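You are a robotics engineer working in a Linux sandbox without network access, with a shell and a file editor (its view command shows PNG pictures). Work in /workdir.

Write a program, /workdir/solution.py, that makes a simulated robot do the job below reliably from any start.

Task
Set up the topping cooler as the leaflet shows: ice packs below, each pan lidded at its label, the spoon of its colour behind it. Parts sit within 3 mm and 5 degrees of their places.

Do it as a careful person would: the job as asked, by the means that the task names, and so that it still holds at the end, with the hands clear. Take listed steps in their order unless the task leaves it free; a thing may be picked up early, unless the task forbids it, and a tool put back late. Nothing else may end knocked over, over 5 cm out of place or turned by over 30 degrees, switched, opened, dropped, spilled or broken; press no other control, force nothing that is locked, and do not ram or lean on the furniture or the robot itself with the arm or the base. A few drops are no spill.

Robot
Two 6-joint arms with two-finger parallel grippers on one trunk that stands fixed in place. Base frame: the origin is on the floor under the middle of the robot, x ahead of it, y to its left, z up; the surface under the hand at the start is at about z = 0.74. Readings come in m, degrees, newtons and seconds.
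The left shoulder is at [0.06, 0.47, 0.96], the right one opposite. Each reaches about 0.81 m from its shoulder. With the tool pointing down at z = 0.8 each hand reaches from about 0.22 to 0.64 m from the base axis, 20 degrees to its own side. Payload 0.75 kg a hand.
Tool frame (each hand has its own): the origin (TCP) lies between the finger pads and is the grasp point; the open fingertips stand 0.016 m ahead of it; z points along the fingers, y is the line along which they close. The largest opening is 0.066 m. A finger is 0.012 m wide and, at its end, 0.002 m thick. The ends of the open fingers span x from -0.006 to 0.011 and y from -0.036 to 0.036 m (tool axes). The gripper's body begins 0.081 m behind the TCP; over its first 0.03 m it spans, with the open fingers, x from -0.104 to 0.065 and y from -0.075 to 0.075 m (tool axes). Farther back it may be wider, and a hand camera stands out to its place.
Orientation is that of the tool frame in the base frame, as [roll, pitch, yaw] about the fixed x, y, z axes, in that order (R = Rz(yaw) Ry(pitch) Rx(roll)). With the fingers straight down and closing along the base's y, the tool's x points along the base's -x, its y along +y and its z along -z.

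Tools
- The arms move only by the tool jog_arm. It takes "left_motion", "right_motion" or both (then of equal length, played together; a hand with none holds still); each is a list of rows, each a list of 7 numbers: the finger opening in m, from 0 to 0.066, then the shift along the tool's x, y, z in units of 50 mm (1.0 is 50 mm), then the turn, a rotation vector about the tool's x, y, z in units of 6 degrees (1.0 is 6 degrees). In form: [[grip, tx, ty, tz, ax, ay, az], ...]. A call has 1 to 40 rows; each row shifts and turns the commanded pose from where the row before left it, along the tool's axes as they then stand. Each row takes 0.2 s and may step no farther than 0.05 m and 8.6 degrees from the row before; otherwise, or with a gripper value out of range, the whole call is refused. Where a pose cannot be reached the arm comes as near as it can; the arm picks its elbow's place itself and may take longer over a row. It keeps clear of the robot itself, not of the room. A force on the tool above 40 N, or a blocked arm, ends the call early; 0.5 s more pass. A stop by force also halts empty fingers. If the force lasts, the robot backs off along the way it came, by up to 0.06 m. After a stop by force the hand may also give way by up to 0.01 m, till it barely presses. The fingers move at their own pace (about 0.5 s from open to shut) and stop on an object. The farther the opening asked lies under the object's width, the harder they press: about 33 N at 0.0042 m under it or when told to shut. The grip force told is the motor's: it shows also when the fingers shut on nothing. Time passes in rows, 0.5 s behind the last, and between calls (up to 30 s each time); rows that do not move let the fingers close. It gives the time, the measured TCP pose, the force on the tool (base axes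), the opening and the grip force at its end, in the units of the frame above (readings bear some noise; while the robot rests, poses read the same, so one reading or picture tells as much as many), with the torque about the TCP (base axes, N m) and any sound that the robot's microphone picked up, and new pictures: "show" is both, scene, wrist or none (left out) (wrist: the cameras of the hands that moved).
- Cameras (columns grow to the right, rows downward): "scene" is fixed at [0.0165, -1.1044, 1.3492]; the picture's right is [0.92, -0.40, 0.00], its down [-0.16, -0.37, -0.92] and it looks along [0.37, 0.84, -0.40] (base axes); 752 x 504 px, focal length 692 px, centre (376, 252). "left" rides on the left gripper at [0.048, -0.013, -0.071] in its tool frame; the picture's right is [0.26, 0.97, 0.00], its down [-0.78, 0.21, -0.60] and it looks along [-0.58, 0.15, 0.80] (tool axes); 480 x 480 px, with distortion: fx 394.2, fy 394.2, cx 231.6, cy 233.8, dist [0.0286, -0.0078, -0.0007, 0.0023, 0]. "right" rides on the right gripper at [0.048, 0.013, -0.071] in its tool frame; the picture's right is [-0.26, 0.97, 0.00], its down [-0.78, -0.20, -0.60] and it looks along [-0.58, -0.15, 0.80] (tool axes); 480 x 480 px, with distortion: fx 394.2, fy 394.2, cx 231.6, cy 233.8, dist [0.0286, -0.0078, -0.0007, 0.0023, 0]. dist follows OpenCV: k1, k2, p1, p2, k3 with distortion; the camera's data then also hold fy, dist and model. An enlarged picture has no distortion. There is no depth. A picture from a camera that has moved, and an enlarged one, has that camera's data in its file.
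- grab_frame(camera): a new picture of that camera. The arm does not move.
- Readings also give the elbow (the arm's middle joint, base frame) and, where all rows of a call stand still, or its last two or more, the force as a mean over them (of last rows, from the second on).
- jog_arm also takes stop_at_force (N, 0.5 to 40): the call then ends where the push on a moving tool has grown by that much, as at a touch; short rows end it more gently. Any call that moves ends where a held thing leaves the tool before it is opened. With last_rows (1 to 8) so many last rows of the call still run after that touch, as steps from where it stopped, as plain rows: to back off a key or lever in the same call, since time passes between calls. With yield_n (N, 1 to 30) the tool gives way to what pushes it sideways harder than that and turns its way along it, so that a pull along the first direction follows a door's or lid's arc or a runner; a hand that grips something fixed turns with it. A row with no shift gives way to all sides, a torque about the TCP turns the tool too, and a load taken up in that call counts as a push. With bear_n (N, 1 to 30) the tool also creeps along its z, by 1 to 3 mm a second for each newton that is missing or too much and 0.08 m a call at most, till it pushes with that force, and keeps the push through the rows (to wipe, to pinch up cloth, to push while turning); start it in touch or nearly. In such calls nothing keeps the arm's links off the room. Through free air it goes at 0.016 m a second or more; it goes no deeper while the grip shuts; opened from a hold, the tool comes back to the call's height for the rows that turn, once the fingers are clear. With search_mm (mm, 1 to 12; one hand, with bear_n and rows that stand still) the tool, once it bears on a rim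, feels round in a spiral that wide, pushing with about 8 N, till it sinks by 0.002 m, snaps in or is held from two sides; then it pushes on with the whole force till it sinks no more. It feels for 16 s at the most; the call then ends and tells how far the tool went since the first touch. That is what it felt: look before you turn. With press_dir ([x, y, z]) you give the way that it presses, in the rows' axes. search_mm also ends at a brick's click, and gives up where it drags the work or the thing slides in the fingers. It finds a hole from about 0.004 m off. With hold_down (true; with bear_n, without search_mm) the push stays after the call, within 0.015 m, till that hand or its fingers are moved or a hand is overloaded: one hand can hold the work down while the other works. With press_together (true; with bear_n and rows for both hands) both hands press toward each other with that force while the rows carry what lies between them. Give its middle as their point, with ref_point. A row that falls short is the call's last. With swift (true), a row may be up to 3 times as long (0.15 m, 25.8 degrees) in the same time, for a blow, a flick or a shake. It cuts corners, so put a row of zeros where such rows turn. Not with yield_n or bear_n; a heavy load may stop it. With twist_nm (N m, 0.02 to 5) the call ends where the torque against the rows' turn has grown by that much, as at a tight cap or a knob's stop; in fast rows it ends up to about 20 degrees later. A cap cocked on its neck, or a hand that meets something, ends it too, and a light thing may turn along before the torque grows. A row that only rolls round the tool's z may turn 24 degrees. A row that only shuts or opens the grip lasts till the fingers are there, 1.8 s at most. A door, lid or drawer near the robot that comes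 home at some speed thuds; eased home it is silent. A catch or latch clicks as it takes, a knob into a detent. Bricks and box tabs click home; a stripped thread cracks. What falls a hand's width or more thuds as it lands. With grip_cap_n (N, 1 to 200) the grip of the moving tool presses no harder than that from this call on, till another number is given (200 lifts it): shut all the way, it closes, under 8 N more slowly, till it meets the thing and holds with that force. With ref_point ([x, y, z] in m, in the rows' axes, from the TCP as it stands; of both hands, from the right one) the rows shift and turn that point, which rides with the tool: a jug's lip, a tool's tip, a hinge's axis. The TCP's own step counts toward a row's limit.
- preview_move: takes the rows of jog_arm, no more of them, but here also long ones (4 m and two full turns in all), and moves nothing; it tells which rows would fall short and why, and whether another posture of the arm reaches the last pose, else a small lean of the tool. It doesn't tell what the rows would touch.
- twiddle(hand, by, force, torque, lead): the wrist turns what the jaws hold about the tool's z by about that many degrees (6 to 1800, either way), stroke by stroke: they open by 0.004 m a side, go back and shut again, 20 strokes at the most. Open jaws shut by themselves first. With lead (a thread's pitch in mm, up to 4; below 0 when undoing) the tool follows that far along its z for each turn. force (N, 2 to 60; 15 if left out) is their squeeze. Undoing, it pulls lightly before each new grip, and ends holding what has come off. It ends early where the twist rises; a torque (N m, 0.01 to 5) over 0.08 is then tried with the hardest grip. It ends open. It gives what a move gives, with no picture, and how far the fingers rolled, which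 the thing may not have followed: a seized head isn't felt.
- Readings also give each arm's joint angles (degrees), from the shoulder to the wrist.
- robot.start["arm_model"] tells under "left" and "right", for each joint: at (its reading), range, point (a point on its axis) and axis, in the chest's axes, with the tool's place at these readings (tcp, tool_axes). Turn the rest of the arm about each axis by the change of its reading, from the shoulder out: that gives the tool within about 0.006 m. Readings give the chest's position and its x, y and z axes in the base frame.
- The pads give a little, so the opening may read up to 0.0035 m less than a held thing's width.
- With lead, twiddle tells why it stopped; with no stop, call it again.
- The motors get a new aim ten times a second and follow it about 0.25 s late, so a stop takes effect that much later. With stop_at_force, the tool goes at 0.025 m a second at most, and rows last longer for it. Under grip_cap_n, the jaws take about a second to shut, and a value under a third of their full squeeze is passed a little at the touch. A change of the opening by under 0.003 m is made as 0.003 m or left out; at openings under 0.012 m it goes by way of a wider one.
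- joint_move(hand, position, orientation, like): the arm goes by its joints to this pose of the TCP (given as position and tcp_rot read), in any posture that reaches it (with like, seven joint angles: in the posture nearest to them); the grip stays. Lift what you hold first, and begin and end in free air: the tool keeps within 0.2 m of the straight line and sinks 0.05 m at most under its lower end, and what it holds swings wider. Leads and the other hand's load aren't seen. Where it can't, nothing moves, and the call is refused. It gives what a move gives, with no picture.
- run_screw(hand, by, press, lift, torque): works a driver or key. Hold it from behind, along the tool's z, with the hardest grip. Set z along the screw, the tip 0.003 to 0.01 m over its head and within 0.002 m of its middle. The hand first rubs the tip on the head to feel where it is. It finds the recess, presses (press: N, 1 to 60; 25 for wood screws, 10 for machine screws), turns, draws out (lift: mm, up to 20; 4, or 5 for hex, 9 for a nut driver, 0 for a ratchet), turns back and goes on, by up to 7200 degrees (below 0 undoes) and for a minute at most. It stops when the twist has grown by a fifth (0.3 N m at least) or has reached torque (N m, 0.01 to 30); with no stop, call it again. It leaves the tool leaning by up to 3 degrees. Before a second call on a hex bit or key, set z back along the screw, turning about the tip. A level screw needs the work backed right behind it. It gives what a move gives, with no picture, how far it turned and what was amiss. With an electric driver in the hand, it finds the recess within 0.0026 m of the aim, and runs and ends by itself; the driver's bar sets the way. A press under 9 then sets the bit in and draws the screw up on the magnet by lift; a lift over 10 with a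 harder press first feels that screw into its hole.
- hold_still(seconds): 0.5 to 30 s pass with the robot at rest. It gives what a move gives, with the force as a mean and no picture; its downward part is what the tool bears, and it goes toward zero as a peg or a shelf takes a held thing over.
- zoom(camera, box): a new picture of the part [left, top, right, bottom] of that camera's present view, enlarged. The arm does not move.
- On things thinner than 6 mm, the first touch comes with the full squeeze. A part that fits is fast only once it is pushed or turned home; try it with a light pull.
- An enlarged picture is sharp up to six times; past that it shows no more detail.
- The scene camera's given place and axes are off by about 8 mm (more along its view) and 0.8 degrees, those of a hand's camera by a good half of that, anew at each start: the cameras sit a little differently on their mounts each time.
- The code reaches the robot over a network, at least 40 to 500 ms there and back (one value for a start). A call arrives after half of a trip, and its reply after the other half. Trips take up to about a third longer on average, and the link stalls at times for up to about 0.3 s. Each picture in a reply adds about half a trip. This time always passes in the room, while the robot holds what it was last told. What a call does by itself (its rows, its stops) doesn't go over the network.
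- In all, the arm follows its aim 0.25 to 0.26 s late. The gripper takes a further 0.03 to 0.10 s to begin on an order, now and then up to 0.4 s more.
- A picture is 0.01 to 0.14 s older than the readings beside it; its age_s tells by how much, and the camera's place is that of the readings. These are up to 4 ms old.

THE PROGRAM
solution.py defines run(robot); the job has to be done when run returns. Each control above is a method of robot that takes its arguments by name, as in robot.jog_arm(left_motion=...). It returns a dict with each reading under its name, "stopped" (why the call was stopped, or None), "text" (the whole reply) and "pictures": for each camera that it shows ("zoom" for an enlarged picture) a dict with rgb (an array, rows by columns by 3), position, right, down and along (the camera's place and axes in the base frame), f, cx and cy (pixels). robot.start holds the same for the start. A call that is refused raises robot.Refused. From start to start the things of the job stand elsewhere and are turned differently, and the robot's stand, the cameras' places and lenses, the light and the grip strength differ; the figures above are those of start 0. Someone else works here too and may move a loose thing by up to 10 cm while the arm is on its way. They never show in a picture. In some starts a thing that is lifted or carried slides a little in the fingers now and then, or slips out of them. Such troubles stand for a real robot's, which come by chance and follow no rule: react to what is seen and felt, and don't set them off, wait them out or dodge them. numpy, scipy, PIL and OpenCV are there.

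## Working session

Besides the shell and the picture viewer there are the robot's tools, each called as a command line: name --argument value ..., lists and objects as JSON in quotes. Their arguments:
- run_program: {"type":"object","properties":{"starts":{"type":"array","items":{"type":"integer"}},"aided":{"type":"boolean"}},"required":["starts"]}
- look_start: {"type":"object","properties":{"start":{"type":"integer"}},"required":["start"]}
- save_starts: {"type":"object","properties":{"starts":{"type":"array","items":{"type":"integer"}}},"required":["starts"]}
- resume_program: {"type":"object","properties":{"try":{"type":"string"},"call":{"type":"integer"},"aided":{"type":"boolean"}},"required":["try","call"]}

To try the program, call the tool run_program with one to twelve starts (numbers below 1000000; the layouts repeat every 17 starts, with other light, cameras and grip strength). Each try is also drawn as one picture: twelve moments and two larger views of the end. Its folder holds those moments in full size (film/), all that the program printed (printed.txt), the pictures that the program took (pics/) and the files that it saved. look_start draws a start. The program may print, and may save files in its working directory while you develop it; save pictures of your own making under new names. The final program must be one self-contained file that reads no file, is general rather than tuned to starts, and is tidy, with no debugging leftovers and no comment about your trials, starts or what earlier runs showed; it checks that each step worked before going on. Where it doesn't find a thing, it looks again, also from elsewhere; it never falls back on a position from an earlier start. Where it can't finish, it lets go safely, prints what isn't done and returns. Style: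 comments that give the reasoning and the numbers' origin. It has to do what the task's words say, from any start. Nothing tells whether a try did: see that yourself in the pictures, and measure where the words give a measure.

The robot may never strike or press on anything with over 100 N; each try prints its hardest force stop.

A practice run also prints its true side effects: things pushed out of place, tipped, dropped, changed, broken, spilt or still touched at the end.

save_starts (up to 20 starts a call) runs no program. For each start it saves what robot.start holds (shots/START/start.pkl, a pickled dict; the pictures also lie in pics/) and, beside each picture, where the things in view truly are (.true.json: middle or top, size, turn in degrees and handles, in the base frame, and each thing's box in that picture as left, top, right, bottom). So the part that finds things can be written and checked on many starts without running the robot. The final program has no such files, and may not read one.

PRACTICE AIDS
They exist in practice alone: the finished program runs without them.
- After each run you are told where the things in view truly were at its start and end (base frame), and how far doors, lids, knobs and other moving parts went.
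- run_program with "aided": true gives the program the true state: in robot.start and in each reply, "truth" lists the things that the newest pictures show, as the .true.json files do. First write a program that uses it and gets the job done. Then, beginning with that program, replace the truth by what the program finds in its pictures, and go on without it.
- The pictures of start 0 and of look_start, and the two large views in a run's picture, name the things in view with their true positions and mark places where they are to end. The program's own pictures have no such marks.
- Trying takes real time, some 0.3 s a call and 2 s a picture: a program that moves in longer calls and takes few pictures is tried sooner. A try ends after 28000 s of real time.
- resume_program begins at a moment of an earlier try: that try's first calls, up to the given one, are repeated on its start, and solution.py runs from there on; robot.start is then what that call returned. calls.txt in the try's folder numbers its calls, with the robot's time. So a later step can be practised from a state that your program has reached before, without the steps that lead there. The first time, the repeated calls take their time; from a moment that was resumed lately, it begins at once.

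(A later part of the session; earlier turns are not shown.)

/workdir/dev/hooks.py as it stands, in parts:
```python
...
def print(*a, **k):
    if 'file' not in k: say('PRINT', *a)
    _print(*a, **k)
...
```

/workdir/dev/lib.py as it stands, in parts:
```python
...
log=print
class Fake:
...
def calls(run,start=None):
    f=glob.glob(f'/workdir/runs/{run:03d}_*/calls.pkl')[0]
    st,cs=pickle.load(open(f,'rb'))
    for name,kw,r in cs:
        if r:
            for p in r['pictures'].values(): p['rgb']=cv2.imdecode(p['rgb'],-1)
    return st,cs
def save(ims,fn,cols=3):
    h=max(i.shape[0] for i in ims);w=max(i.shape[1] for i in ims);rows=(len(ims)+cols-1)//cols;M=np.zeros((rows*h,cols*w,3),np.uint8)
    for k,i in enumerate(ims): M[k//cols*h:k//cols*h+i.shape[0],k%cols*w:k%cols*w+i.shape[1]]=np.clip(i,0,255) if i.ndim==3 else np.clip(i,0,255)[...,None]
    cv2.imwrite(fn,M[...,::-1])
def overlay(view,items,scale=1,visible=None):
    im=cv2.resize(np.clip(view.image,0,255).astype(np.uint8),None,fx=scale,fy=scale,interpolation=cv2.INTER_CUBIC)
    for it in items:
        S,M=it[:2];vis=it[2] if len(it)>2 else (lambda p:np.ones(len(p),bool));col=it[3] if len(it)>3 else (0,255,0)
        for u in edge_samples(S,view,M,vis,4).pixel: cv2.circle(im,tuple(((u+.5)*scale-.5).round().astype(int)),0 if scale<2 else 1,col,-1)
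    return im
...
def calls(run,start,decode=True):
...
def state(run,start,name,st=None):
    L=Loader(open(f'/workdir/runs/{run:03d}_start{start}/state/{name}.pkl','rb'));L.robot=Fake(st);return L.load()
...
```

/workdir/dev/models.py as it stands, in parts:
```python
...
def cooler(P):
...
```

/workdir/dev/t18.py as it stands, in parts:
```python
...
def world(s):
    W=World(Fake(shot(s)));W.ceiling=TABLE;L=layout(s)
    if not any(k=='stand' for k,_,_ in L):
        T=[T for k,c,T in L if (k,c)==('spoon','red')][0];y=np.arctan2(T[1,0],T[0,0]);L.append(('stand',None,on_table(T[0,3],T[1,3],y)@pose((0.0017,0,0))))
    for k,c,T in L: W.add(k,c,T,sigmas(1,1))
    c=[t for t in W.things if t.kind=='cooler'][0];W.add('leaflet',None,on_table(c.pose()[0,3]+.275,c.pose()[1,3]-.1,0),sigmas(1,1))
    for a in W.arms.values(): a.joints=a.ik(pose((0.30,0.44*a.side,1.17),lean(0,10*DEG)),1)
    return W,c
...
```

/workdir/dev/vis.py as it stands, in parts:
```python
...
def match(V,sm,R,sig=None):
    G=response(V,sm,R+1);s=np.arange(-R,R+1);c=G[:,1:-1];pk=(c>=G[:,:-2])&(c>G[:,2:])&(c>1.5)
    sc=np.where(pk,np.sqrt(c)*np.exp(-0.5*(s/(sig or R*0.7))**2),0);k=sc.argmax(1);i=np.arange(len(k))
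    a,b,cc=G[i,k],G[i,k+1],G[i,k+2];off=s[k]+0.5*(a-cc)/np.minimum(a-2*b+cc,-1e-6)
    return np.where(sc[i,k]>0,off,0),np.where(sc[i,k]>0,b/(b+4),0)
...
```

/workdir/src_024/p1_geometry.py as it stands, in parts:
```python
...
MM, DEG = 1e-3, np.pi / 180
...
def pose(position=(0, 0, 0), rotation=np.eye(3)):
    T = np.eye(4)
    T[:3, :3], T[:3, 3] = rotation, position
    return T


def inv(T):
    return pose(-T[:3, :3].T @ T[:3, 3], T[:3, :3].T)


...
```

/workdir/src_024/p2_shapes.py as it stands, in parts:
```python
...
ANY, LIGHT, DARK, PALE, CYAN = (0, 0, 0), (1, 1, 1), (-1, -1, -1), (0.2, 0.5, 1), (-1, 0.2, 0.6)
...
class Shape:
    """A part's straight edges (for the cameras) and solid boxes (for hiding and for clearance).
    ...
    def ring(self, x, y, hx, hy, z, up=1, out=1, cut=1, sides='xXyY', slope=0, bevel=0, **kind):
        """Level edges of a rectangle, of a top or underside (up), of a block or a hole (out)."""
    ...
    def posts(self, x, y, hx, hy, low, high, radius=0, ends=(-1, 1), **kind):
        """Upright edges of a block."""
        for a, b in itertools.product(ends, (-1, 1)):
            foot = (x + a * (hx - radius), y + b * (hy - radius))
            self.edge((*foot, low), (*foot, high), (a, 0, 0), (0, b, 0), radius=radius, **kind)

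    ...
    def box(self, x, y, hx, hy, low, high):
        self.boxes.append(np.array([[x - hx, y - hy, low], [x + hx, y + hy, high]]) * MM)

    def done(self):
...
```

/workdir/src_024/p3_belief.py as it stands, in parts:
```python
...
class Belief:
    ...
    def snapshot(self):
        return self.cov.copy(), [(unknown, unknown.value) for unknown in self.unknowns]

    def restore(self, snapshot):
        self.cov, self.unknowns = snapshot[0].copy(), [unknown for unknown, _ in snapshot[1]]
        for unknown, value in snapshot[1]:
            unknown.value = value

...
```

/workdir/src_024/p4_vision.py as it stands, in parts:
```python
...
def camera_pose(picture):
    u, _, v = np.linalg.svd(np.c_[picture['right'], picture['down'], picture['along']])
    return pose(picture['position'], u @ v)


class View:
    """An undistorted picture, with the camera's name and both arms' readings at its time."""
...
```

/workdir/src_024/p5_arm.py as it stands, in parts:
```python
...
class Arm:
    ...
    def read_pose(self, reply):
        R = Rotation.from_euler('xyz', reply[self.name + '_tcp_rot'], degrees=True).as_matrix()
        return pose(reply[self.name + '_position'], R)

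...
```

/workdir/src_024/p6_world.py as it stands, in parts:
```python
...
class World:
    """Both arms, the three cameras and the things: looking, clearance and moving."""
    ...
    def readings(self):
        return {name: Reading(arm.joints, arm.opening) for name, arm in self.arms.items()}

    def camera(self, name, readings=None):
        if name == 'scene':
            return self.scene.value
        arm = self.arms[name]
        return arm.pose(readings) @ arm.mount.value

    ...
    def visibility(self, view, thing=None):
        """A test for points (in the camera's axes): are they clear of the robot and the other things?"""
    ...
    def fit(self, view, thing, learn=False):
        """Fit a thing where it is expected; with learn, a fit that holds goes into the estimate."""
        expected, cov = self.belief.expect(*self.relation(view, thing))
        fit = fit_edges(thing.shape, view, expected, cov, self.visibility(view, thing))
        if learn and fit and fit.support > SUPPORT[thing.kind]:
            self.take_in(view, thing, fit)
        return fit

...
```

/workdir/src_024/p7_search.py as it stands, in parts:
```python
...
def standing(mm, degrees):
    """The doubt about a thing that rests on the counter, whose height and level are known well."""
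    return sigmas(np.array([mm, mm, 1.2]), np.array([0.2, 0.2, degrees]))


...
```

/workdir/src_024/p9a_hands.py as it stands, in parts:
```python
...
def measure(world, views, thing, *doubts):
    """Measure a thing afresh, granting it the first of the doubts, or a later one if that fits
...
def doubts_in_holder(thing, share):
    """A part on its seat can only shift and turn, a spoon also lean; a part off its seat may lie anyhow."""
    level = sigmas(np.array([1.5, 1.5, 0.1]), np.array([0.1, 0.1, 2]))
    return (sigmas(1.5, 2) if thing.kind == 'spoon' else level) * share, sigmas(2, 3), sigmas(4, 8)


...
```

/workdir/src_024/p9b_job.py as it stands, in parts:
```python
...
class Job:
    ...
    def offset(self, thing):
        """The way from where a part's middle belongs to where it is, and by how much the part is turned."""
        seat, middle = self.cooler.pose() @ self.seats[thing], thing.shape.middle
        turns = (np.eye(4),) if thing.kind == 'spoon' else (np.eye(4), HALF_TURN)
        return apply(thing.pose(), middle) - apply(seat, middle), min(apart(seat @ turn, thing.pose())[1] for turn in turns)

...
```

```bash
cd /workdir && for r in 024_start3 024_start8 023_start3 023_start7; do n=$(grep -n "LEG drag " runs/$r/log.txt | head -1 | cut -d: -f1); sed -n "$((n)),$((n+12))p" runs/$r/log.txt | grep -E "LEG drag|settle|move" | cut -c1-150 | head -6; done; cd dev; python3 - <<'E'
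from lib import *
st,cs=calls(24,3,False)
for k in range(58,73):
    n,kw,r=cs[k]
    if n=='jog_arm': print(k+1,len(kw['left_motion']),r['left_position'],r['left_tcp_rot'],r['left_contact_force'],r['left_torque'],r['left_gripper_width'])
E
```

```text
LEG drag 62 [0.598 0.064 0.741] [-0.038 -0.018] 4 left c=0.3 tilt=20F q=[ -36   52   55  -19   62 -118] {'name': 'topping cooler', 'centre': [0.594, 0
      move 63 left 17 [ -41.   48.   64.  -18.   55. -126.] [-2.   0.2 -0.4 -0.5  0.7 -0.2]
      settle 68 [23.5 23.3 20.9 19.9 16.9 13.7] [-2.4 -0.2  0.5 -0.8 -0.4  0.5]
LEG dragged 72 [0.568 0.06  0.74 ] 6.146272272212092 [([0.564, 0.066, 0.776], -83.0, 0), ([0.869, -0.008, 0.873], -87.0, 0)]
      move 73 left 10 [ -27.   38.   55.  -30.   60. -128.] [-0.2 -0.1  0.5 -0.4 -0.3 -0.1]
      move 79 left 42 [-10.  37.  87. -33.  65. 115.] [ 0.2  1.  -0.4 -0.1  0.2  0.4]
LEG drag 62 [0.547 0.073 0.742] [-0.013 -0.015] 1 right c=0.3 tilt=20F q=[ 43  50  60  17  58 126] {'name': 'topping cooler', 'centre': [0.544, 0.07, 
      move 63 right 7 [ 43.  46.  68.  18.  54. 123.] [-0.1 -0.2  0.4 -0.1  0.4 -0.1]
      settle 63 [3.] [ 0.2  0.   0.2 -0.3 -0.1  0.3]
LEG dragged 67 [0.535 0.06  0.74 ] 0.5843886820136027 [([0.531, 0.057, 0.776], -89.0, 0), ([0.814, -0.013, 0.873], -90.0, 0)]
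      move 68 right 9 [ 42.  45.  40.  14.  57. 159.] [ 0.1 -0.1  0.1  0.1 -0.   0.1]
      move 72 right 32 [  8. -26.  98.  -1.  98.   8.] [ 0.3 -0.2  0.1 -0.  -0.   0.2]
LEG drag 49 [0.598 0.064 0.741] [-0.04  -0.015  0.   ] left c=0.3 tilt=20F q=[ -36   52   55  -19   62 -118] {'name': 'topping cooler', 'centre': [0.5
      move 51 left 27 [ -36.   49.   51.  -17.   69. -121.] [ 0.2  0.4 -0.6  0.   0.4 -0.1]
      settle 53 [15.1  1.4] [-0.1  0.3 -0.6  0.2  0.2 -0.2]
      settle 54 [1.6] [-0.1  0.3 -0.6  0.2  0.2 -0.2]
      settle 56 [6.3 1.7 1. ] [-0.1  0.2 -0.3  0.   0.1 -0.3]
      settle 57 [6.4 0.5] [-0.1  0.2 -0.2 -0.1  0.1 -0.2]
LEG drag 67 [ 0.595 -0.024  0.741] [-0.043  0.     0.   ] right c=0.5 tilt=30F q=[ 37  54  55  29  56 113] {'name': 'topping cooler', 'centre': [0.594
      move 69 right 28 [ 37.  50.  52.  27.  62. 117.] [-0.6  0.4 -0.4  0.4  0.2 -0.4]
      settle 74 [14.5  2.7  2.3  2.1  0.6] [ 0.   0.4 -0.5  0.2  0.   0.2]
      settle 79 [2.1 2.6 1.7 2.2 1.7] [ 0.1  0.3 -0.4  0.2 -0.   0.2]
      settle 82 [7.4 2.  2.1 1.4] [ 0.1  0.5 -0.8  0.1  0.3  0.4]
      settle 83 [6.9 0.9] [ 0.1  0.5 -0.9  0.1  0.4  0.4]
59 3 [0.5078, 0.0801, 0.8135] [178.1, -17.6, -87.7] [1.6, -2.1, 1.4] [0.09, 0.05, 0.05] 0.028
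62 2 [0.5081, 0.0804, 0.813] [178.1, -17.7, -87.7] [0.4, -1.0, 4.4] [0.23, 0.05, 0.05] 0.0098
63 18 [0.4859, 0.0723, 0.8131] [179.3, -17.7, -82.0] [12.7, -3.6, -3.0] [0.13, 0.34, -0.15] 0.0098
64 4 [0.4859, 0.0721, 0.8132] [179.1, -17.5, -81.7] [1.8, 6.2, 1.6] [-0.17, 0.16, -0.27] 0.0098
65 2 [0.4835, 0.0711, 0.8131] [178.9, -17.3, -81.5] [12.5, -3.1, -3.8] [0.02, 0.05, 0.12] 0.0098
66 2 [0.4827, 0.0706, 0.8133] [178.8, -17.3, -81.4] [3.2, 4.8, -2.8] [-0.06, -0.12, 0.19] 0.0098
67 2 [0.4799, 0.0692, 0.8131] [178.5, -17.2, -81.4] [-2.0, 10.8, 1.6] [-0.07, -0.26, 0.38] 0.0098
68 2 [0.4784, 0.0663, 0.8132] [178.3, -17.2, -81.2] [-3.3, 12.4, 2.3] [-0.01, -0.14, 0.37] 0.0098
69 2 [0.4781, 0.0658, 0.8131] [178.4, -17.3, -81.1] [5.8, -5.4, 0.8] [0.27, 0.08, 0.15] 0.0098
70 2 [0.4784, 0.0655, 0.8131] [178.4, -17.4, -81.1] [0.8, 0.0, -0.2] [-0.01, 0.01, 0.0] 0.0277
71 5 [0.4802, 0.0662, 0.8395] [178.8, -17.2, -80.9] [0.9, -0.3, -3.5] [-0.07, -0.04, -0.02] 0.0277
72 4 [0.4794, 0.0664, 0.8687] [178.7, -17.1, -80.9] [0.1, 0.0, -3.8] [-0.07, -0.07, -0.04] 0.0277
73 11 [0.5735, 0.1168, 0.9906] [177.8, -37.2, -66.9] [-0.1, -0.7, -3.1] [0.01, -0.07, 0.07] 0.0277
```

```bash
cd /workdir && grep -E "^(LEG|leg).*spoon|PRINT|OFF.*spoon" runs/024_start5/log.txt | sed -E 's/array//; s/  +/ /g; s/ call//; s/tilt=//g; s/at \[[^]]*\]//' | cut -c1-175 | head -32; n=$(grep -n "can't take that" runs/024_start5/log.txt | cut -d: -f1); sed -n "$((n-5)),$((n+3))p" runs/024_start5/log.txt | cut -c1-210;  n=$(grep -n "in the way" runs/024_start9/log.txt | cut -d: -f1); sed -n "$((n-22)),$((n+1))p" runs/024_start9/log.txt | grep -v "see [lf]" | cut -c1-200
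```

```text
PRINT the frame has slipped out of the fingers; trying again
LEG 737 t=1231 brown spoon left g=0.0  c=1.5 55F q=[ 18 -1 159 -146 35 -15] -> seat [0.631 0.03 0.762] c=6.2 58F q=[-48 62 39 57 48 105] (0s)
leg 751 t=1254 brown spoon left g=0.0  c=0.0 54F q=[ 19 -21 153 -100 21 -64] -> seat [0.631 0.03 0.757] c=3.8 58F q=[-48 62 39 57 48 104] (0s)
PRINT the left arm is at the end of its reach; trying again
leg 767 t=1283 brown spoon left g=0.0  c=0.0 57F q=[-48 65 20 48 60 120] -> spot [0.427 0.244 0.74 ] c=0.7 40F q=[-43 30 96 41 71 57] (2s)
PRINT the brown spoon is not where it was; trying again
LEG 804 t=1360 brown spoon left g=0.0  c=1.0 30F q=[ -2 46 85 -29 66 -48] -> seat [0.63 0.028 0.758] c=7.6 58 q=[-48 60 42 57 44 -74] (0s)
leg 817 t=1383 brown spoon left g=0.0  c=0.0 30F q=[ -2 42 85 -29 69 -50] -> seat [0.63 0.028 0.758] c=5.3 60 q=[-48 62 39 60 48 -78] (0s)
 OFF left brown spoon [ 2.8 -0.9 -0.4] 2.4 TRUE (([ 2.1, -2. , 0. ]), 0.0, 2)
LEG 878 t=1457 brown spoon left g=0.0  c=5.7 58 q=[-46 56 51 58 34 -72] -> seat [0.631 0.029 0.757] c=8.1 58 q=[-47 60 42 57 44 -74] (1s)
leg 892 t=1476 brown spoon left g=0.0  c=0.0 58 q=[-46 51 47 48 39 -59] -> seat [0.631 0.029 0.757] c=8.0 57 q=[-47 60 42 55 44 -73] (0s)
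 OFF left brown spoon [ 2.9 -0.7 -0.3] 3.4 TRUE (([ 2.1, -2. , 0. ]), -2.0, 3)
LEG 929 t=1519 brown spoon left g=0.0  c=5.2 58 q=[ -48 61 40 -124 -45 107] -> seat [0.631 0.029 0.757] c=8.1 58 q=[ -47 60 42 -123 -44 106] (0s)
leg 954 t=1556 brown spoon left g=0.0  c=0.0 57 q=[ -48 61 27 -132 -56 120] -> seat [0.631 0.029 0.757] c=8.4 56 q=[ -47 61 40 -127 -46 110] (0s)
 OFF left brown spoon [-1.2 2.7 0.5] 3.1 TRUE (([ 2.1, 7. , -1. ]), 0.0, 7)
LEG 1022 t=1637 brown spoon left g=0.0  c=2.5 60F q=[ -48 58 50 -115 -42 -87] -> seat [0.631 0.029 0.762] c=6.8 58F q=[ -48 62 38 -124 -49 -75] (0s)
LEG 1026 t=1647 brown spoon left g=0.0  c=3.6 57 q=[-46 57 50 59 40 -85] -> seat [0.631 0.028 0.757] c=8.7 58 q=[-47 61 42 57 45 -74] (0s)
PRINT the left arm was stopped (row 16 (row 16: the arm can't take that pose from this posture; short by 0.008 m and 5.0 degrees)); trying again
LEG 1030 t=1656 brown spoon left g=0.0  c=4.1 57 q=[ -46 57 50 -121 -40 95] -> seat [0.631 0.028 0.757] c=8.7 58 q=[ -47 61 42 -123 -45 106] (0s)
leg 1054 t=1686 brown spoon left g=0.0  c=0.0 57 q=[ -47 55 37 -131 -52 109] -> seat [0.631 0.028 0.757] c=8.7 58 q=[ -47 60 41 -124 -45 107] (0s)
 OFF left brown spoon [1.6 1.8 0.7] 2.9 TRUE (([2.1, 3. , 0. ]), 0.0, 4)
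LEG 1116 t=1761 blue spoon left g=0.4  c=1.8 45F q=[ 9 7 135 -115 12 -55] -> seat [0.632 0.108 0.757] c=1.1 48F q=[-41 49 60 47 41 112] (0s)
leg 1128 t=1782 blue spoon left g=0.0  c=0.0 45F q=[ 10 -5 131 -49 15 -123] -> seat [0.632 0.108 0.757] c=1.1 48F q=[-41 49 60 47 41 112] (0s)
 OFF left blue spoon [2.2 1. 0. ] 2.6 TRUE (([2.1, 1. , 0. ]), 0.0, 3)
LEG 1155 t=1829 red spoon left g=0.0  c=1.3 25 q=[ 8 2 130 -14 25 25] -> seat [0.634 0.187 0.757] c=1.8 28 q=[-30 47 53 16 56 -36] (0s)
leg 1167 t=1849 red spoon left g=0.0  c=0.0 25 q=[ 8 -7 123 -10 39 20] -> seat [0.634 0.187 0.757] c=1.9 27 q=[-30 48 51 15 58 -35] (0s)
 OFF left red spoon [ 1.2 0.2 -0.1] 2.4 TRUE (([2.1, 1. , 0. ]), 0.0, 3)
 OFF right brown spoon [1.4 1.7 0.8] 2.1 TRUE (([2.1, 3. , 0. ]), 0.0, 4)
 OFF right blue spoon [ 2.2 0.9 -0.1] 2.8 TRUE (([2.1, 1. , 0. ]), 0.0, 3)
 OFF right red spoon [ 2. 1.2 -0.1] 3.0 TRUE (([2.1, 1. , 0. ]), 0.0, 3)
 OFF left brown spoon [1.4 1.7 0.9] 2.1 TRUE (([2.1, 3. , 0. ]), 0.0, 4)
 OFF left blue spoon [ 2.2 0.8 -0.1] 3.0 TRUE (([2.1, 1. , 0. ]), 0.0, 3)
    see cooler True s208:0.54 l87:0.38 s209:0.55 l87:0.40 [-0.8 -0.9  0.7  0.   0.   0. ]
    see frame True l24:0.64 [ 0.1  0.  -0.  -0.  -0.   0. ]
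    see lid True l64:0.69 [-0.2  0.3 -0.   0.  -0.  -0.1]
    see brown spoon True l25:0.74 s43:0.59 l19:0.17 s44:0.80 l17:0.23 s44:0.81 [ 0.2 -1.2 -2.2 -5.   3.   1.7]
LEG call 1026 t=1647 brown spoon left g=0.0 at [0.63  0.026 0.756] c=3.6 tilt=57 q=[-46  57  50  59  40 -85] -> seat [0.631 0.028 0.757] c=8.7 tilt=58 q=[-47  61  42  57  45 -74] (0s)
PRINT the left arm was stopped (row 16 (row 16: the arm can't take that pose from this posture; short by 0.008 m and 5.0 degrees)); trying again
LEG call 1030 t=1656 brown spoon left g=0.0 at [0.63  0.026 0.756] c=4.1 tilt=57 q=[ -46   57   50 -121  -40   95] -> seat [0.631 0.028 0.757] c=8.7 tilt=58 q=[ -47   61   42 -123  -45  106] (0s)
      move 1032 left 33 [ -46.   53.   46. -128.  -44.  103.] [-0.2  0.7  0.1  0.4 -0.2 -0.2]
   picture 1033 left
      move 676 left 34 [-49.  60.  31.  51.  56. 113.] [-0.  -1.   1.4 -0.5 -0.7  0.3]
   picture 677 left
   picture 678 scene
    see cooler True s97:0.82 l- [ 0.  -0.1  0.1 -0.  -0.  -0. ]
    see blue spoon True l41:0.70 s63:0.90 [ 0.1 -0.3 -0.3 -0.1  0.1 -0.4]
      settle 682 [2.9 2.2 3.5 2.5 1. ] [ 0.1  0.   0.2  0.4 -0.3 -0.1]
      settle 684 [4.4 1.6 0.8] [ 0.1  0.2 -0.1  0.2 -0.2  0.1]
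   picture 685 left
   picture 686 scene
    see cooler True s132:0.79 l- [-0.1  0.1  0.  -0.  -0.  -0. ]
    see blue spoon True l41:0.72 s66:0.83 [-0.  -0.1  0.  -0.1  0.  -0.1]
      settle 690 [1.6 2.7 2.6 1.5 0.8] [ 0.1  0.6 -0.7 -0.1  0.   0.5]
      settle 694 [6.3 2.1 2.5 2.9 1.9] [ 0.   0.7 -1.  -0.1  0.2  0.7]
      settle 695 [7.6 1.1] [ 0.   0.6 -0.9 -0.2  0.2  0.8]
      settle 696 [5.5 1.1] [ 0.   0.4 -0.7 -0.1  0.1  0.7]
      settle 697 [4.9 0.8] [ 0.   0.4 -0.7 -0.1  0.1  0.7]
      settle 701 [5.4 5.2 4.7 4.7 4.9] [ 0.2  0.9 -0.1  0.  -0.1  0.3]
      settle 703 [4.9 5.  4.8] [ 0.2  1.2  0.2  0.1 -0.2  0.1]
PRINT something is in the way of the left hand; trying again
leg call 706 t=1185 blue spoon left g=0.0 at [0.622 0.021 0.839] c=0.0 tilt=58F q=[-50  61  27  50  58 115] -> seat [0.62  0.023 0.757] c=8.3 tilt=58F q=[-50  64  38  58  50 102] (0s)
```

```bash
cd /workdir && python3 -c "
import cv2
im=cv2.imread('runs/023_start7/film.png');print(im.shape)
h=im.shape[0];cv2.imwrite('dev/m0.png',im[int(h*0.58):])"; ls runs/023_start7/film
```

```text
(1000, 1280, 3)
00_0s.png
01_46s.png
02_96s.png
03_177s.png
04_247s.png
05_350s.png
06_491s.png
07_676s.png
08_887s.png
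09_1102s.png
10_1295s.png
11_1511s.png
```

View /workdir/dev/m0.png

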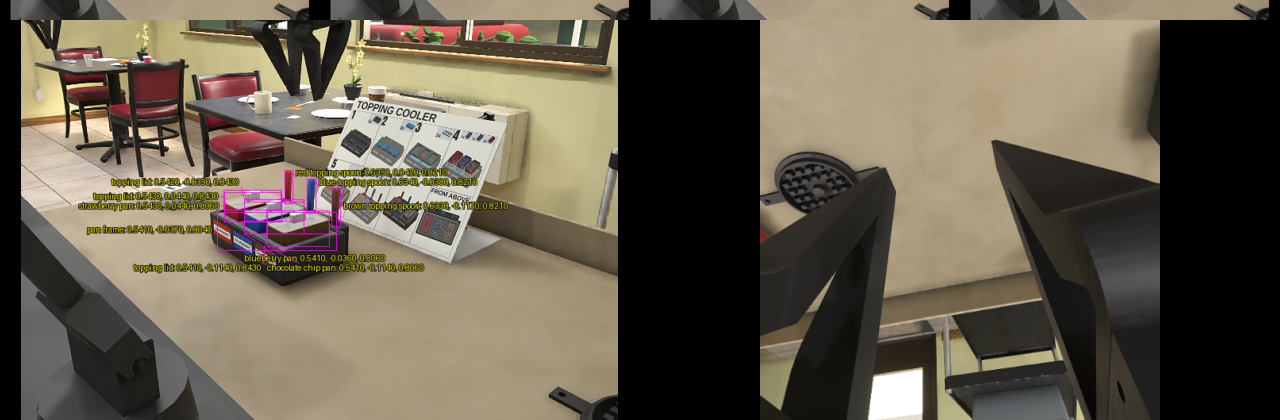

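```bash
cd /workdir/dev && cat > t35.py <<'E'
"""cache of the inspections of runs: state, views, truth"""
from lib import *
import re,lib
NAMES = {'ice pack': 'ice pack', 'frame': 'pan frame', 'red pan': 'strawberry pan', 'blue pan': 'blueberry pan', 'brown pan': 'chocolate chip pan', 'lid': 'topping lid', 'red spoon': 'red topping spoon', 'blue spoon': 'blue topping spoon', 'brown spoon': 'brown topping spoon'}
def inspections(run,start):
    pics=[];out=[];cur=None
    for l in open(f'/workdir/runs/{run:03d}_start{start}/log.txt'):
        m=re.match(r'\s+picture (\d+) (\w+)',l)
        if m: pics.append((int(m[1]),m[2]));cur=None
        m=re.match(r'\s+(OFF|off) (\w+) ([a-z ]+) \[(.*?)\] ([\d.]+) TRUE (?:\(array\(\[(.*?)\]\))?',l)
        if m:
            if cur is None: cur=dict(pics=pics[-2:],parts=[]);out.append(cur)
            cur['parts'].append((m[1]=='OFF',m[3],np.array(m[6].split(','),float) if m[6] else None,np.array(m[4].split(),float)))
    return out
def load(run,start,cs,ins):
    J=state(run,start,f"pic{ins['pics'][-1][0]:04d}");views=[]
    for n,cam in ins['pics']:
        p=dict(next(iter(cs[n-1][2]['pictures'].values())));p['rgb']=cv2.imdecode(p['rgb'],-1);views.append(View(p,cam,J.world.readings()))
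    for t in J.world.things: t.shape=lib.shape_of(t) if hasattr(lib,'shape_of') else t.shape
    return J,views,[t for t in J.seats if t.holder is J.cooler]
if __name__=='__main__':
    st,cs=calls(24,3,False);ins=[i for i in inspections(24,3) if i['pics'][0][0]==234][0]
    J,views,parts=load(24,3,cs,ins);W=J.world;c=J.cooler;measure(W,views[::-1],c,standing(1,.3));pan=parts[-1];ims=[]
    for k in range(2):
        v=views[0];M=inv(W.camera(v.camera,v.readings))@pan.pose();ims.append(overlay(v,[(pan.shape,M,W.visibility(v,pan))],3)[620:1220,520:1160])
        print(J.offset(pan));measure(W,views,pan,doubts_in_holder(pan,1)[0])
    save(ims,'m0.png',2)
E
python3 t35.py
```

```text
(array([ 0.   , -0.001,  0.   ]), np.float64(0.0010534998006613222))
(array([-0.003, -0.001,  0.   ]), np.float64(0.0008628472000180959))
```

View /workdir/dev/m0.png

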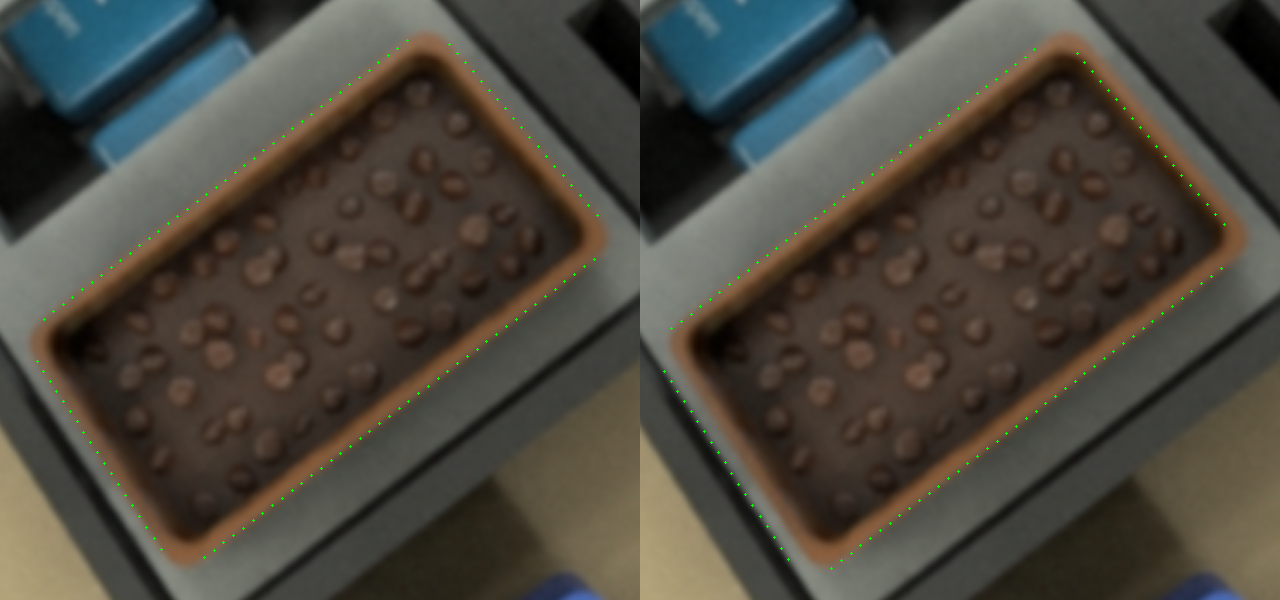

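```bash
cd /workdir/dev && cat > t36.py <<'E'
from t35 import *
HUE={'red':(1,-.6,-.4),'blue':(-.6,-.3,1),'brown':(1,-.3,-.7)}
def pan(inner,tint):
    s = Shape(roundness=1.6)
    s.ring(0, 0, 55, 29, 60, cut=5, show='both',tint=tint)
    s.ring(0, 0, 52.6, 27, 60, out=-1, cut=4, tint=LIGHT,show=inner)
    s.ring(0, 0, 55, 29, 34, up=-1, cut=5,tint=tint)
    s.posts(0, 0, 55, 29, 36, 58, radius=5,tint=tint)
    s.posts(0, 0, 50, 24, 12, 32, radius=3)
    s.ring(0, 0, 48, 22, 0, up=-1, slope=-0.3, cut=5, tint=LIGHT)
    s.box(0, 0, 55, 29, 34, 60);s.box(0, 0, 50, 24, 0, 36)
    return s.done()
V={'base':('outline',0,1),'swap':('outline',0,-1),'inner':('both',0,1),'hue':('outline',1,1),'both':('both',1,1)}
res={k:[] for k in V}
for s in (3,5,6,8,9,10):
    st,cs=calls(24,s,False)
    for ins in inspections(24,s):
        L=[(k,p) for k,p in enumerate(ins['parts']) if p[0]]
        if len(L)!=1 or 'pan' not in L[0][1][1]: continue
        J,views,parts=load(24,s,cs,ins);W=J.world;c=J.cooler;t=parts[L[0][0]];measure(W,views[::-1],c,standing(1,.3),standing(4,2));snap=W.belief.snapshot()
        for k,(inner,hue,o) in V.items():
            t.shape=pan(inner,HUE[t.colour] if hue else ANY);W.belief.restore(snap)
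            measure(W,views[::o],t,*doubts_in_holder(t,1));e=c.pose()[:3,:3].T@J.offset(t)[0]/MM-L[0][1][2]
            res[k].append([*e,*[W.fit(v,t).support for v in views]])
for k,r in res.items(): r=np.array(r);print(k,len(r),r.mean(0),r.std(0),np.abs(r).max(0)[:3],r.min(0)[3:])
E
python3 t36.py
```

```text
base 29 [-0.49  -0.108  0.073  0.73   0.725] [1.776 0.434 0.084 0.083 0.117] [3.609 0.982 0.303] [0.575 0.51 ]
swap 29 [ 0.178 -0.115  0.067  0.709  0.815] [0.345 0.446 0.064 0.085 0.035] [0.937 1.002 0.182] [0.569 0.736]
inner 29 [ 0.162 -0.134  0.024  0.61   0.69 ] [0.345 0.445 0.055 0.065 0.038] [0.952 0.953 0.113] [0.49  0.547]
hue 29 [ 0.15  -0.115  0.15   0.661  0.556] [0.35  0.454 0.06  0.086 0.08 ] [0.987 0.965 0.316] [0.51  0.411]
both 29 [ 0.155 -0.157  0.098  0.568  0.484] [0.337 0.429 0.051 0.08  0.064] [0.956 0.973 0.175] [0.381 0.388]
```

```bash
cd /workdir && n=$(grep -n "OFF right lid \[-2.6 -2.3" runs/024_start10/log.txt | head -1 | cut -d: -f1); sed -n "$((n-50)),$((n+1))p" runs/024_start10/log.txt | grep -v -E "  off |see (frame|ice|(red|blue) pan)|picture.*scene" | cut -c1-170 | tail -30; grep -E "^(LEG|leg).* lid|OFF.* lid" runs/024_start10/log.txt | sed -E 's/array//; s/  +/ /g; s/ call//; s/tilt=//g' | cut -c1-175 | head -16
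```

```text
    see cooler True s365:0.57 r32:0.79 s363:0.57 r32:0.79 [-0.1 -0.1  0.1  0.  -0.   0. ]
    see lid True r157:0.73 s63:0.64 [ 0.  -0.   0.2 -0.3 -0.   0. ]
      settle 453 [4.7 1.8] [ 0.   0.  -0.1  0.1  0.2  0.2]
      settle 454 [5.6 0.9] [ 0.   0.1 -0.2  0.2  0.3  0.3]
   picture 455 right
    see cooler True s380:0.55 r29:0.79 s380:0.55 r29:0.80 [-0.1  0.  -0.1  0.  -0.   0. ]
    see lid True r157:0.74 s62:0.63 [ 0.  -0.  -0.1 -0.   0.1  0. ]
      settle 457 [1.5 1.1] [ 0.   0.  -0.1  0.1  0.2  0.3]
      settle 459 [4.5 2.3 0.3] [ 0.1  0.2 -0.2  0.1  0.4  0.2]
      settle 459 [0.3] [ 0.1  0.2 -0.2  0.1  0.4  0.2]
   picture 460 right
    see cooler True s389:0.55 r25:0.79 s389:0.55 r25:0.79 [-0.1 -0.   0.1  0.   0.   0. ]
    see lid True r141:0.61 s62:0.70 r141:0.71 s63:0.66 r155:0.72 s62:0.61 [ 0.1 -0.2 -0.1 -0.6 -0.2 -0. ]
      settle 461 [2.1] [ 0.1  0.2 -0.2  0.1  0.4  0.2]
      settle 462 [2.1 0.7] [ 0.1  0.2 -0.2  0.1  0.4  0.2]
   picture 463 right
    see cooler True s388:0.55 r25:0.78 s388:0.55 r26:0.78 [-0.1 -0.1  0.1  0.  -0.   0. ]
    see lid True r141:0.70 s62:0.72 [ 0.1  0.   0.1  0.  -0.1 -0. ]
      settle 464 [1.5] [ 0.1  0.2 -0.2  0.1  0.4  0.2]
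      settle 466 [1.5 1.1 0.8] [ 0.1  0.3 -0.2  0.   0.4  0.2]
   picture 467 right
    see cooler True s384:0.53 r25:0.18 s384:0.54 r26:0.75 [-0.4 -0.8  0.3 -0.   0.   0. ]
    see lid True r141:0.67 s60:0.81 [-0.1 -0.  -0.2 -0.3  0.1  0. ]
      settle 468 [2.3] [ 0.1  0.3 -0.2  0.   0.4  0.2]
   picture 474 right
    see cooler True s408:0.56 r183:0.72 s408:0.56 r183:0.72 [ 0.5  0.9 -0.4 -0.  -0.   0. ]
    see lid True r81:0.77 s83:0.74 [-1.1 -1.1 -0.4 -0.1  0.1  0. ]
    see brown pan True r- s40:0.73 [-0.1 -0.5 -0.1  0.  -0.   0.1]
  OFF right lid [-2.6 -2.3 -0.4] 0.3 TRUE (array([-3., -3.,  0.]), 0.0, 0)
LEG call 475 t=684 lid right g=0.0 at [ 0.516 -0.116  0.831] c=0.3 tilt=20F q=[  43   40   69  -16   57 -129] -> seat [ 0.518 -0.114  0.831] c=0.3 tilt=20F q=[  43   41  
LEG 434 t=634 lid right g=1.5 at [ 0.577 -0.222 0.739] c=0.3 20F q=[ 19 52 65 22 56 102] -> seat [ 0.519 -0.113 0.831] c=0.3 20F q=[ 32 44 63 19 64 115] (0s)
leg 449 t=659 lid right g=0.0 at [ 0.575 -0.224 0.771] c=0.0 20F q=[ 19 48 66 21 59 103] -> seat [ 0.519 -0.113 0.831] c=0.3 20F q=[ 32 44 63 19 63 115] (0s)
 OFF right lid [-2.6 -2.3 -0.4] 0.3 TRUE (([-3., -3., 0.]), 0.0, 0)
LEG 475 t=684 lid right g=0.0 at [ 0.516 -0.116 0.831] c=0.3 20F q=[ 43 40 69 -16 57 -129] -> seat [ 0.518 -0.114 0.831] c=0.3 20F q=[ 43 41 69 -16 57 -129] (0s)
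leg 492 t=706 lid right g=0.0 at [ 0.514 -0.115 0.855] c=0.0 19F q=[ 43 39 68 -15 60 -131] -> seat [ 0.518 -0.114 0.831] c=0.3 19F q=[ 43 41 69 -16 57 -129] (0s)
 OFF right lid [-2.7 -2.4 -0.4] 0.2 TRUE (([-3., -3., 0.]), 0.0, 0)
LEG 519 t=735 lid right g=0.0 at [ 0.516 -0.116 0.831] c=0.3 10F q=[ 40 46 58 -7 69 -137] -> seat [ 0.518 -0.114 0.831] c=0.3 10F q=[ 40 46 57 -7 70 -137] (0s)
leg 542 t=764 lid right g=0.0 at [ 0.515 -0.115 0.859] c=0.0 9F q=[ 41 44 55 -7 75 -137] -> seat [ 0.518 -0.114 0.831] c=0.3 9F q=[ 41 47 55 -7 72 -136] (0s)
 OFF right lid [-2.6 -1.7 -0.4] 0.1 TRUE (([-3., -2., 0.]), 0.0, 0)
LEG 575 t=797 lid right g=0.0 at [ 0.516 -0.115 0.831] c=0.4 30F q=[ 46 37 79 -30 47 -116] -> seat [ 0.518 -0.114 0.831] c=0.4 30F q=[ 46 37 78 -30 47 -116] (0s)
leg 594 t=821 lid right g=0.0 at [ 0.517 -0.117 0.853] c=0.0 30F q=[ 46 35 78 -28 49 -118] -> seat [ 0.518 -0.114 0.831] c=0.4 30F q=[ 46 37 78 -29 47 -116] (0s)
 OFF right lid [-1.4 -0.9 -0.4] 0.2 TRUE (([-2., -1., 0.]), 0.0, 0)
LEG 624 t=852 lid right g=0.0 at [ 0.614 -0.318 0.74 ] c=0.9 30F q=[ 19 42 89 -25 21 -141] -> seat [ 0.52 -0.035 0.831] c=0.5 30F q=[ 51 50 54 -27 59 -117] (0s)
leg 639 t=875 lid right g=0.0 at [ 0.613 -0.32 0.769] c=0.0 30F q=[ 19 38 90 -23 25 -143] -> seat [ 0.52 -0.035 0.831] c=0.5 31F q=[ 51 49 56 -28 57 -116] (0s)
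 OFF right lid [-1.3 -1.9 -0.3] 0.2 TRUE (([-1., -2., 0.]), 0.0, 0)
LEG 667 t=911 lid right g=0.0 at [ 0.519 -0.036 0.831] c=0.7 40F q=[ 54 47 64 -42 52 -104] -> seat [ 0.52 -0.035 0.831] c=0.7 40F q=[ 54 47 64 -42 52 -104] (0s)
```

```bash
cd /workdir/dev && cat > t37.py <<'E'
from t35 import *
run=int(sys.argv[1])
for s in map(int,sys.argv[2:]):
    out={'left':[],'right':[]}
    for ins in inspections(run,s):
        L=[(k,p) for k,p in enumerate(ins['parts']) if p[0]]
        if len(L)!=1 or L[0][1][2] is None: continue
        J=state(run,s,f"pic{ins['pics'][-1][0]:04d}");t=[t for t in J.seats if t.holder is J.cooler][L[0][0]]
        pred=J.cooler.pose()[:3,:3].T@J.offset(t)[0]/MM;true=(L[0][1][2]+L[0][1][3])/2 if 'brown pan'!=t.name else L[0][1][2]
        e=(true-pred)[:2];arm=[c for n,c in ins['pics'] if c!='scene'][0];out[arm].append(f"{t.kind[:3]}({pred[0]:.0f},{pred[1]:.0f}|{e[0]:.1f},{e[1]:.1f})")
    for a,o in out.items(): print(s,a[0],*o)
E
python3 t37.py 24 3 5 6 8 9 10 | sed 's/-0\b/0/g'
```

```text
3 l ice(0,0|0.0,1.2) ice(0,0|-1.0,-1.2) fra(0,0|0.2,0.7) pan(0,0|0.3,0.1) pan(0,-1|0.3,0.1) lid(0,0|0.3,-1.0) lid(0,0|0.5,0.4)
3 r pan(0,-1|0.1,0.2) pan(0,0|0.6,0.4) pan(0,0|0.0,0.8) pan(1,0|0.5,1.7) pan(2,0|0.8,0.9) pan(1,0|0.1,1.0) pan(0,-1|0.3,0.2) lid(1,0|0.1,0.5)
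5 l ice(2,-1|-1.7,0.8) ice(0,0|0.2,1.2) fra(-1,0|0.5,0.0) pan(0,0|0.1,0.4) pan(0,-1|0.0,0.1) pan(1,0|0.1,0.3) lid(0,-1|0.4,0.3) lid(0,-1|0.0,0.1) lid(0,0|0.4,0.0) spo(3,0|0.6,-1.3) spo(3,0|0.7,-1.1) spo(1,-1|0.6,5.4) spo(2,0|0.1,2.3) spo(2,0|0.3,1.3) spo(2,0|0.1,0.3)
5 r pan(1,1|0.3,0.6)
6 l ice(0,0|-1.1,0.5) fra(-1,1|0.3,0.3) pan(0,1|0.0,0.6) pan(-1,1|0.1,0.2) lid(-1,1|0.2,0.4) spo(1,1|0.6,0.4) spo(2,-1|0.3,10.2) spo(2,0|0.0,0.2)
6 r ice(0,-1|0.1,1.8) pan(3,0|0.6,1.3) pan(2,2|0.0,0.1) lid(1,2|0.1,-1.5) lid(1,1|0.1,0.4) spo(2,-1|0.2,0.4)
8 l ice(1,-1|0.7,1.8) ice(-2,1|0.2,0.5) ice(0,-1|0.6,1.3) fra(0,-1|0.1,0.7) pan(0,-1|0.1,0.6) pan(-1,0|0.5,0.0) lid(0,0|0.2,0.1) lid(0,0|0.5,0.2) spo(2,1|0.2,0.1) spo(2,0|0.4,0.3)
8 r pan(0,0|0.7,-1.9) pan(0,0|0.4,0.6) pan(0,1|0.8,0.3) lid(-1,1|0.4,0.2) spo(2,0|0.2,0.9)
9 l ice(0,-1|0.3,-1.4) ice(0,0|-1.0,0.4) fra(0,0|0.0,0.2) pan(0,1|0.1,0.2) pan(0,1|0.3,0.1) lid(1,1|0.2,0.3) spo(2,0|0.4,1.8) spo(2,0|0.2,0.3) lid(0,0|0.3,0.1) spo(2,0|0.1,0.0)
9 r ice(0,-1|0.6,0.1) pan(0,1|0.3,0.2) lid(1,1|0.4,-1.2) lid(-1,0|0.3,0.1) spo(2,0|0.2,0.1)
10 l ice(0,0|0.3,0.3) fra(0,0|0.1,0.0) pan(0,0|0.7,0.5) lid(0,-1|0.4,0.3) spo(1,0|0.5,0.0)
10 r ice(0,-1|-1.0,0.8) pan(-1,0|0.8,-1.7) pan(-1,0|0.1,0.1) pan(-1,-1|0.2,0.6) lid(-2,-1|-1.2,-1.3) lid(-2,-1|-1.2,-1.6) lid(-2,-1|0.6,0.6) lid(-1,-1|0.3,0.2) lid(-1,-2|0.1,0.4) lid(-1,-2|0.1,0.1) lid(-2,-2|-1.0,-1.3) spo(2,1|0.3,0.3) spo(2,0|0.2,0.1)
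```

```bash
cd /workdir/dev && python3 - <<'E'
from lib import *
st,cs=calls(24,10,False)
for k in list(range(453,470))+list(range(497,514)):
    n,kw,r=cs[k]
    if n=='jog_arm': print(k+1,len(kw['right_motion']),np.array(r['right_position'])*1e3,r['right_tcp_rot'],r['right_contact_force'],r['right_gripper_width'])
    elif kw['camera']=='scene': print('     ',k+1,[(t['name'][-3:],t['centre'],t['tilt']) for t in r['truth'] if t['name'] in('topping lid','chocolate chip pan','topping cooler') and abs(t['centre'][0]-.535)<.02])
E
```

```text
454 3 [ 525.6 -110.9  866.5] [174.9, -19.2, 92.0] [-1.0, -0.6, 1.7] 0.0308
      456 [('lid', [0.528, -0.11, 0.851], 0), ('pan', [0.529, -0.109, 0.806], 0), ('ler', [0.544, -0.03, 0.776], 0)]
457 2 [ 525.7 -110.4  866.8] [174.9, -19.4, 91.8] [2.5, 1.5, -1.4] 0.0308
458 2 [ 526.  -110.7  861.9] [174.7, -19.2, 91.7] [2.6, 1.7, 5.5] 0.0308
459 2 [ 525.1 -110.9  858.5] [175.1, -19.1, 91.7] [0.9, -0.6, 2.9] 0.0308
      461 [('lid', [0.528, -0.11, 0.843], 1), ('pan', [0.528, -0.11, 0.806], 0), ('ler', [0.544, -0.03, 0.776], 0)]
462 2 [ 525.2 -111.1  859. ] [175.1, -19.4, 91.8] [-3.8, -2.8, -1.7] 0.0308
      464 [('lid', [0.528, -0.11, 0.844], 0), ('pan', [0.528, -0.11, 0.806], 0), ('ler', [0.544, -0.03, 0.776], 0)]
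465 2 [ 525.5 -110.7  859.3] [175.1, -19.5, 91.8] [-2.2, -1.9, -1.5] 0.0308
466 2 [ 524.8 -111.9  858.1] [175.3, -19.6, 91.6] [2.6, 1.9, -1.2] 0.0308
      468 [('lid', [0.527, -0.112, 0.843], 0), ('pan', [0.528, -0.111, 0.806], 0), ('ler', [0.544, -0.03, 0.776], 0)]
469 2 [ 524.6 -112.9  857.6] [175.5, -19.6, 91.5] [3.8, 3.0, 0.3] 0.0498
470 4 [ 524.7 -115.   882.8] [175.6, -19.7, 90.9] [1.0, 0.3, -3.3] 0.0498
498 3 [515.9 -94.3 872. ] [-178.7, -24.3, 1.5] [0.3, 0.5, 1.1] 0.0128
      500 [('lid', [0.529, -0.109, 0.852], 1), ('pan', [0.528, -0.111, 0.806], 0), ('ler', [0.544, -0.03, 0.776], 0)]
501 2 [514.1 -97.5 873.2] [-179.5, -24.2, 2.5] [6.8, 6.1, -1.2] 0.0128
502 2 [514.  -95.7 872.5] [-178.8, -24.1, 2.0] [-4.1, -4.5, 0.3] 0.0128
503 2 [515.4 -97.5 872.9] [-178.8, -24.1, 1.7] [-0.9, -0.4, -1.9] 0.0128
504 2 [514.6 -97.2 872.2] [-178.9, -24.0, 1.9] [-2.9, -2.9, 0.6] 0.0128
505 2 [515.2 -96.6 866.8] [-179.1, -24.0, 2.2] [-2.6, -3.1, 1.8] 0.0128
506 2 [514.9 -96.  863.9] [-179.0, -23.9, 2.1] [0.2, 0.2, 1.0] 0.0128
      508 [('lid', [0.528, -0.111, 0.844], 1), ('pan', [0.528, -0.111, 0.806], 0), ('ler', [0.544, -0.03, 0.776], 0)]
509 2 [514.3 -96.5 865.3] [-179.1, -24.2, 2.1] [6.6, 7.3, -2.5] 0.0128
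      511 [('lid', [0.527, -0.112, 0.845], 0), ('pan', [0.528, -0.111, 0.806], 0), ('ler', [0.544, -0.03, 0.776], 0)]
512 2 [514.2 -96.9 866.2] [-179.1, -24.3, 2.1] [4.7, 5.6, -1.1] 0.0338
513 5 [513.6 -98.2 892.5] [-179.4, -24.4, 2.3] [0.0, -0.4, -2.4] 0.0338
514 4 [514.5 -98.7 922.9] [-179.2, -24.8, 2.0] [0.2, 0.9, -2.9] 0.0338
```

```bash
cd /workdir/dev && cat > t38.py <<'E'
from lib import *
rows=[];extra=[]
for s in (10,6,8):
    st,cs=calls(24,s,False);W=World(Fake(st))
    for name,arm in W.arms.items():
        last=pic=None;moved=False
        for k,(n,kw,r) in enumerate(cs):
            if not r: continue
            if name+'_position' in r:
                T=arm.read_pose(r);m=np.array(kw.get(name+'_motion',[[0]*7]));still=not np.abs(m[:,1:]).any() and n!='joint_move'
                if still and last is not None and moved:
                    d=(T[:3,3]-last[:3,3])*1e3
                    if pic is not None: rows.append(np.r_[(pic[:3,3]-last[:3,3])*1e3,d,(T[:3,3]-pic[:3,3])*1e3,nrows])
                    else: extra.append(d)
                last=T;pic=None;moved=not still;nrows=len(m)
            elif kw.get('camera')==name and n=='grab_frame': pic=camera_pose(r['pictures'][name])@inv(arm.given_mount)
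R=np.array(rows);print(len(R));rms=lambda a:np.sqrt((a**2).mean(0))
print('pic-last',rms(R[:,:3]),'next-last',rms(R[:,3:6]),'next-pic',rms(R[:,6:9]),'mean next-pic',R[:,6:9].mean(0))
print('corr',[np.corrcoef(R[:,k],R[:,3+k])[0,1].round(2) for k in range(3)])
print(R[np.argsort(-np.linalg.norm(R[:,3:6],axis=1))[:10]].round(1))
print(len(extra),rms(np.array(extra)))
E
python3 t38.py
```

```text
110
pic-last [0.909 0.842 0.355] next-last [0.557 0.834 0.951] next-pic [1.075 1.173 1.007] mean next-pic [0.305 0.07  0.151]
corr [np.float64(0.01), np.float64(0.01), np.float64(0.04)]
[[-0.5 -0.2 -0.4  2.6  5.2 -3.3  3.1  5.4 -2.9  2. ]
 [ 0.7 -0.9 -0.   0.6  1.4  3.9 -0.1  2.3  3.9  2. ]
 [-1.6 -1.  -0.9  0.8 -2.8 -0.2  2.4 -1.8  0.7  2. ]
 [ 0.1 -0.8 -0.2  0.5 -0.5  2.7  0.4  0.3  2.9  2. ]
 [ 0.3 -0.7 -0.2  0.7 -1.5  2.2  0.4 -0.8  2.4  4. ]
 [-2.2  0.  -0.7  0.5  1.9  1.4  2.7  1.9  2.1  2. ]
 [ 0.7 -0.1 -0.  -0.7  0.7 -2.1 -1.4  0.8 -2.1  2. ]
 [-1.3 -0.2 -0.3  0.2  1.2  1.9  1.5  1.4  2.2  2. ]
 [-0.2  2.2  0.6  0.  -0.3  2.2  0.2 -2.5  1.6  2. ]
 [-0.9  0.9  0.7  1.4  1.  -1.3  2.3  0.1 -2.   2. ]]
115 [0.676 0.52  0.616]
```

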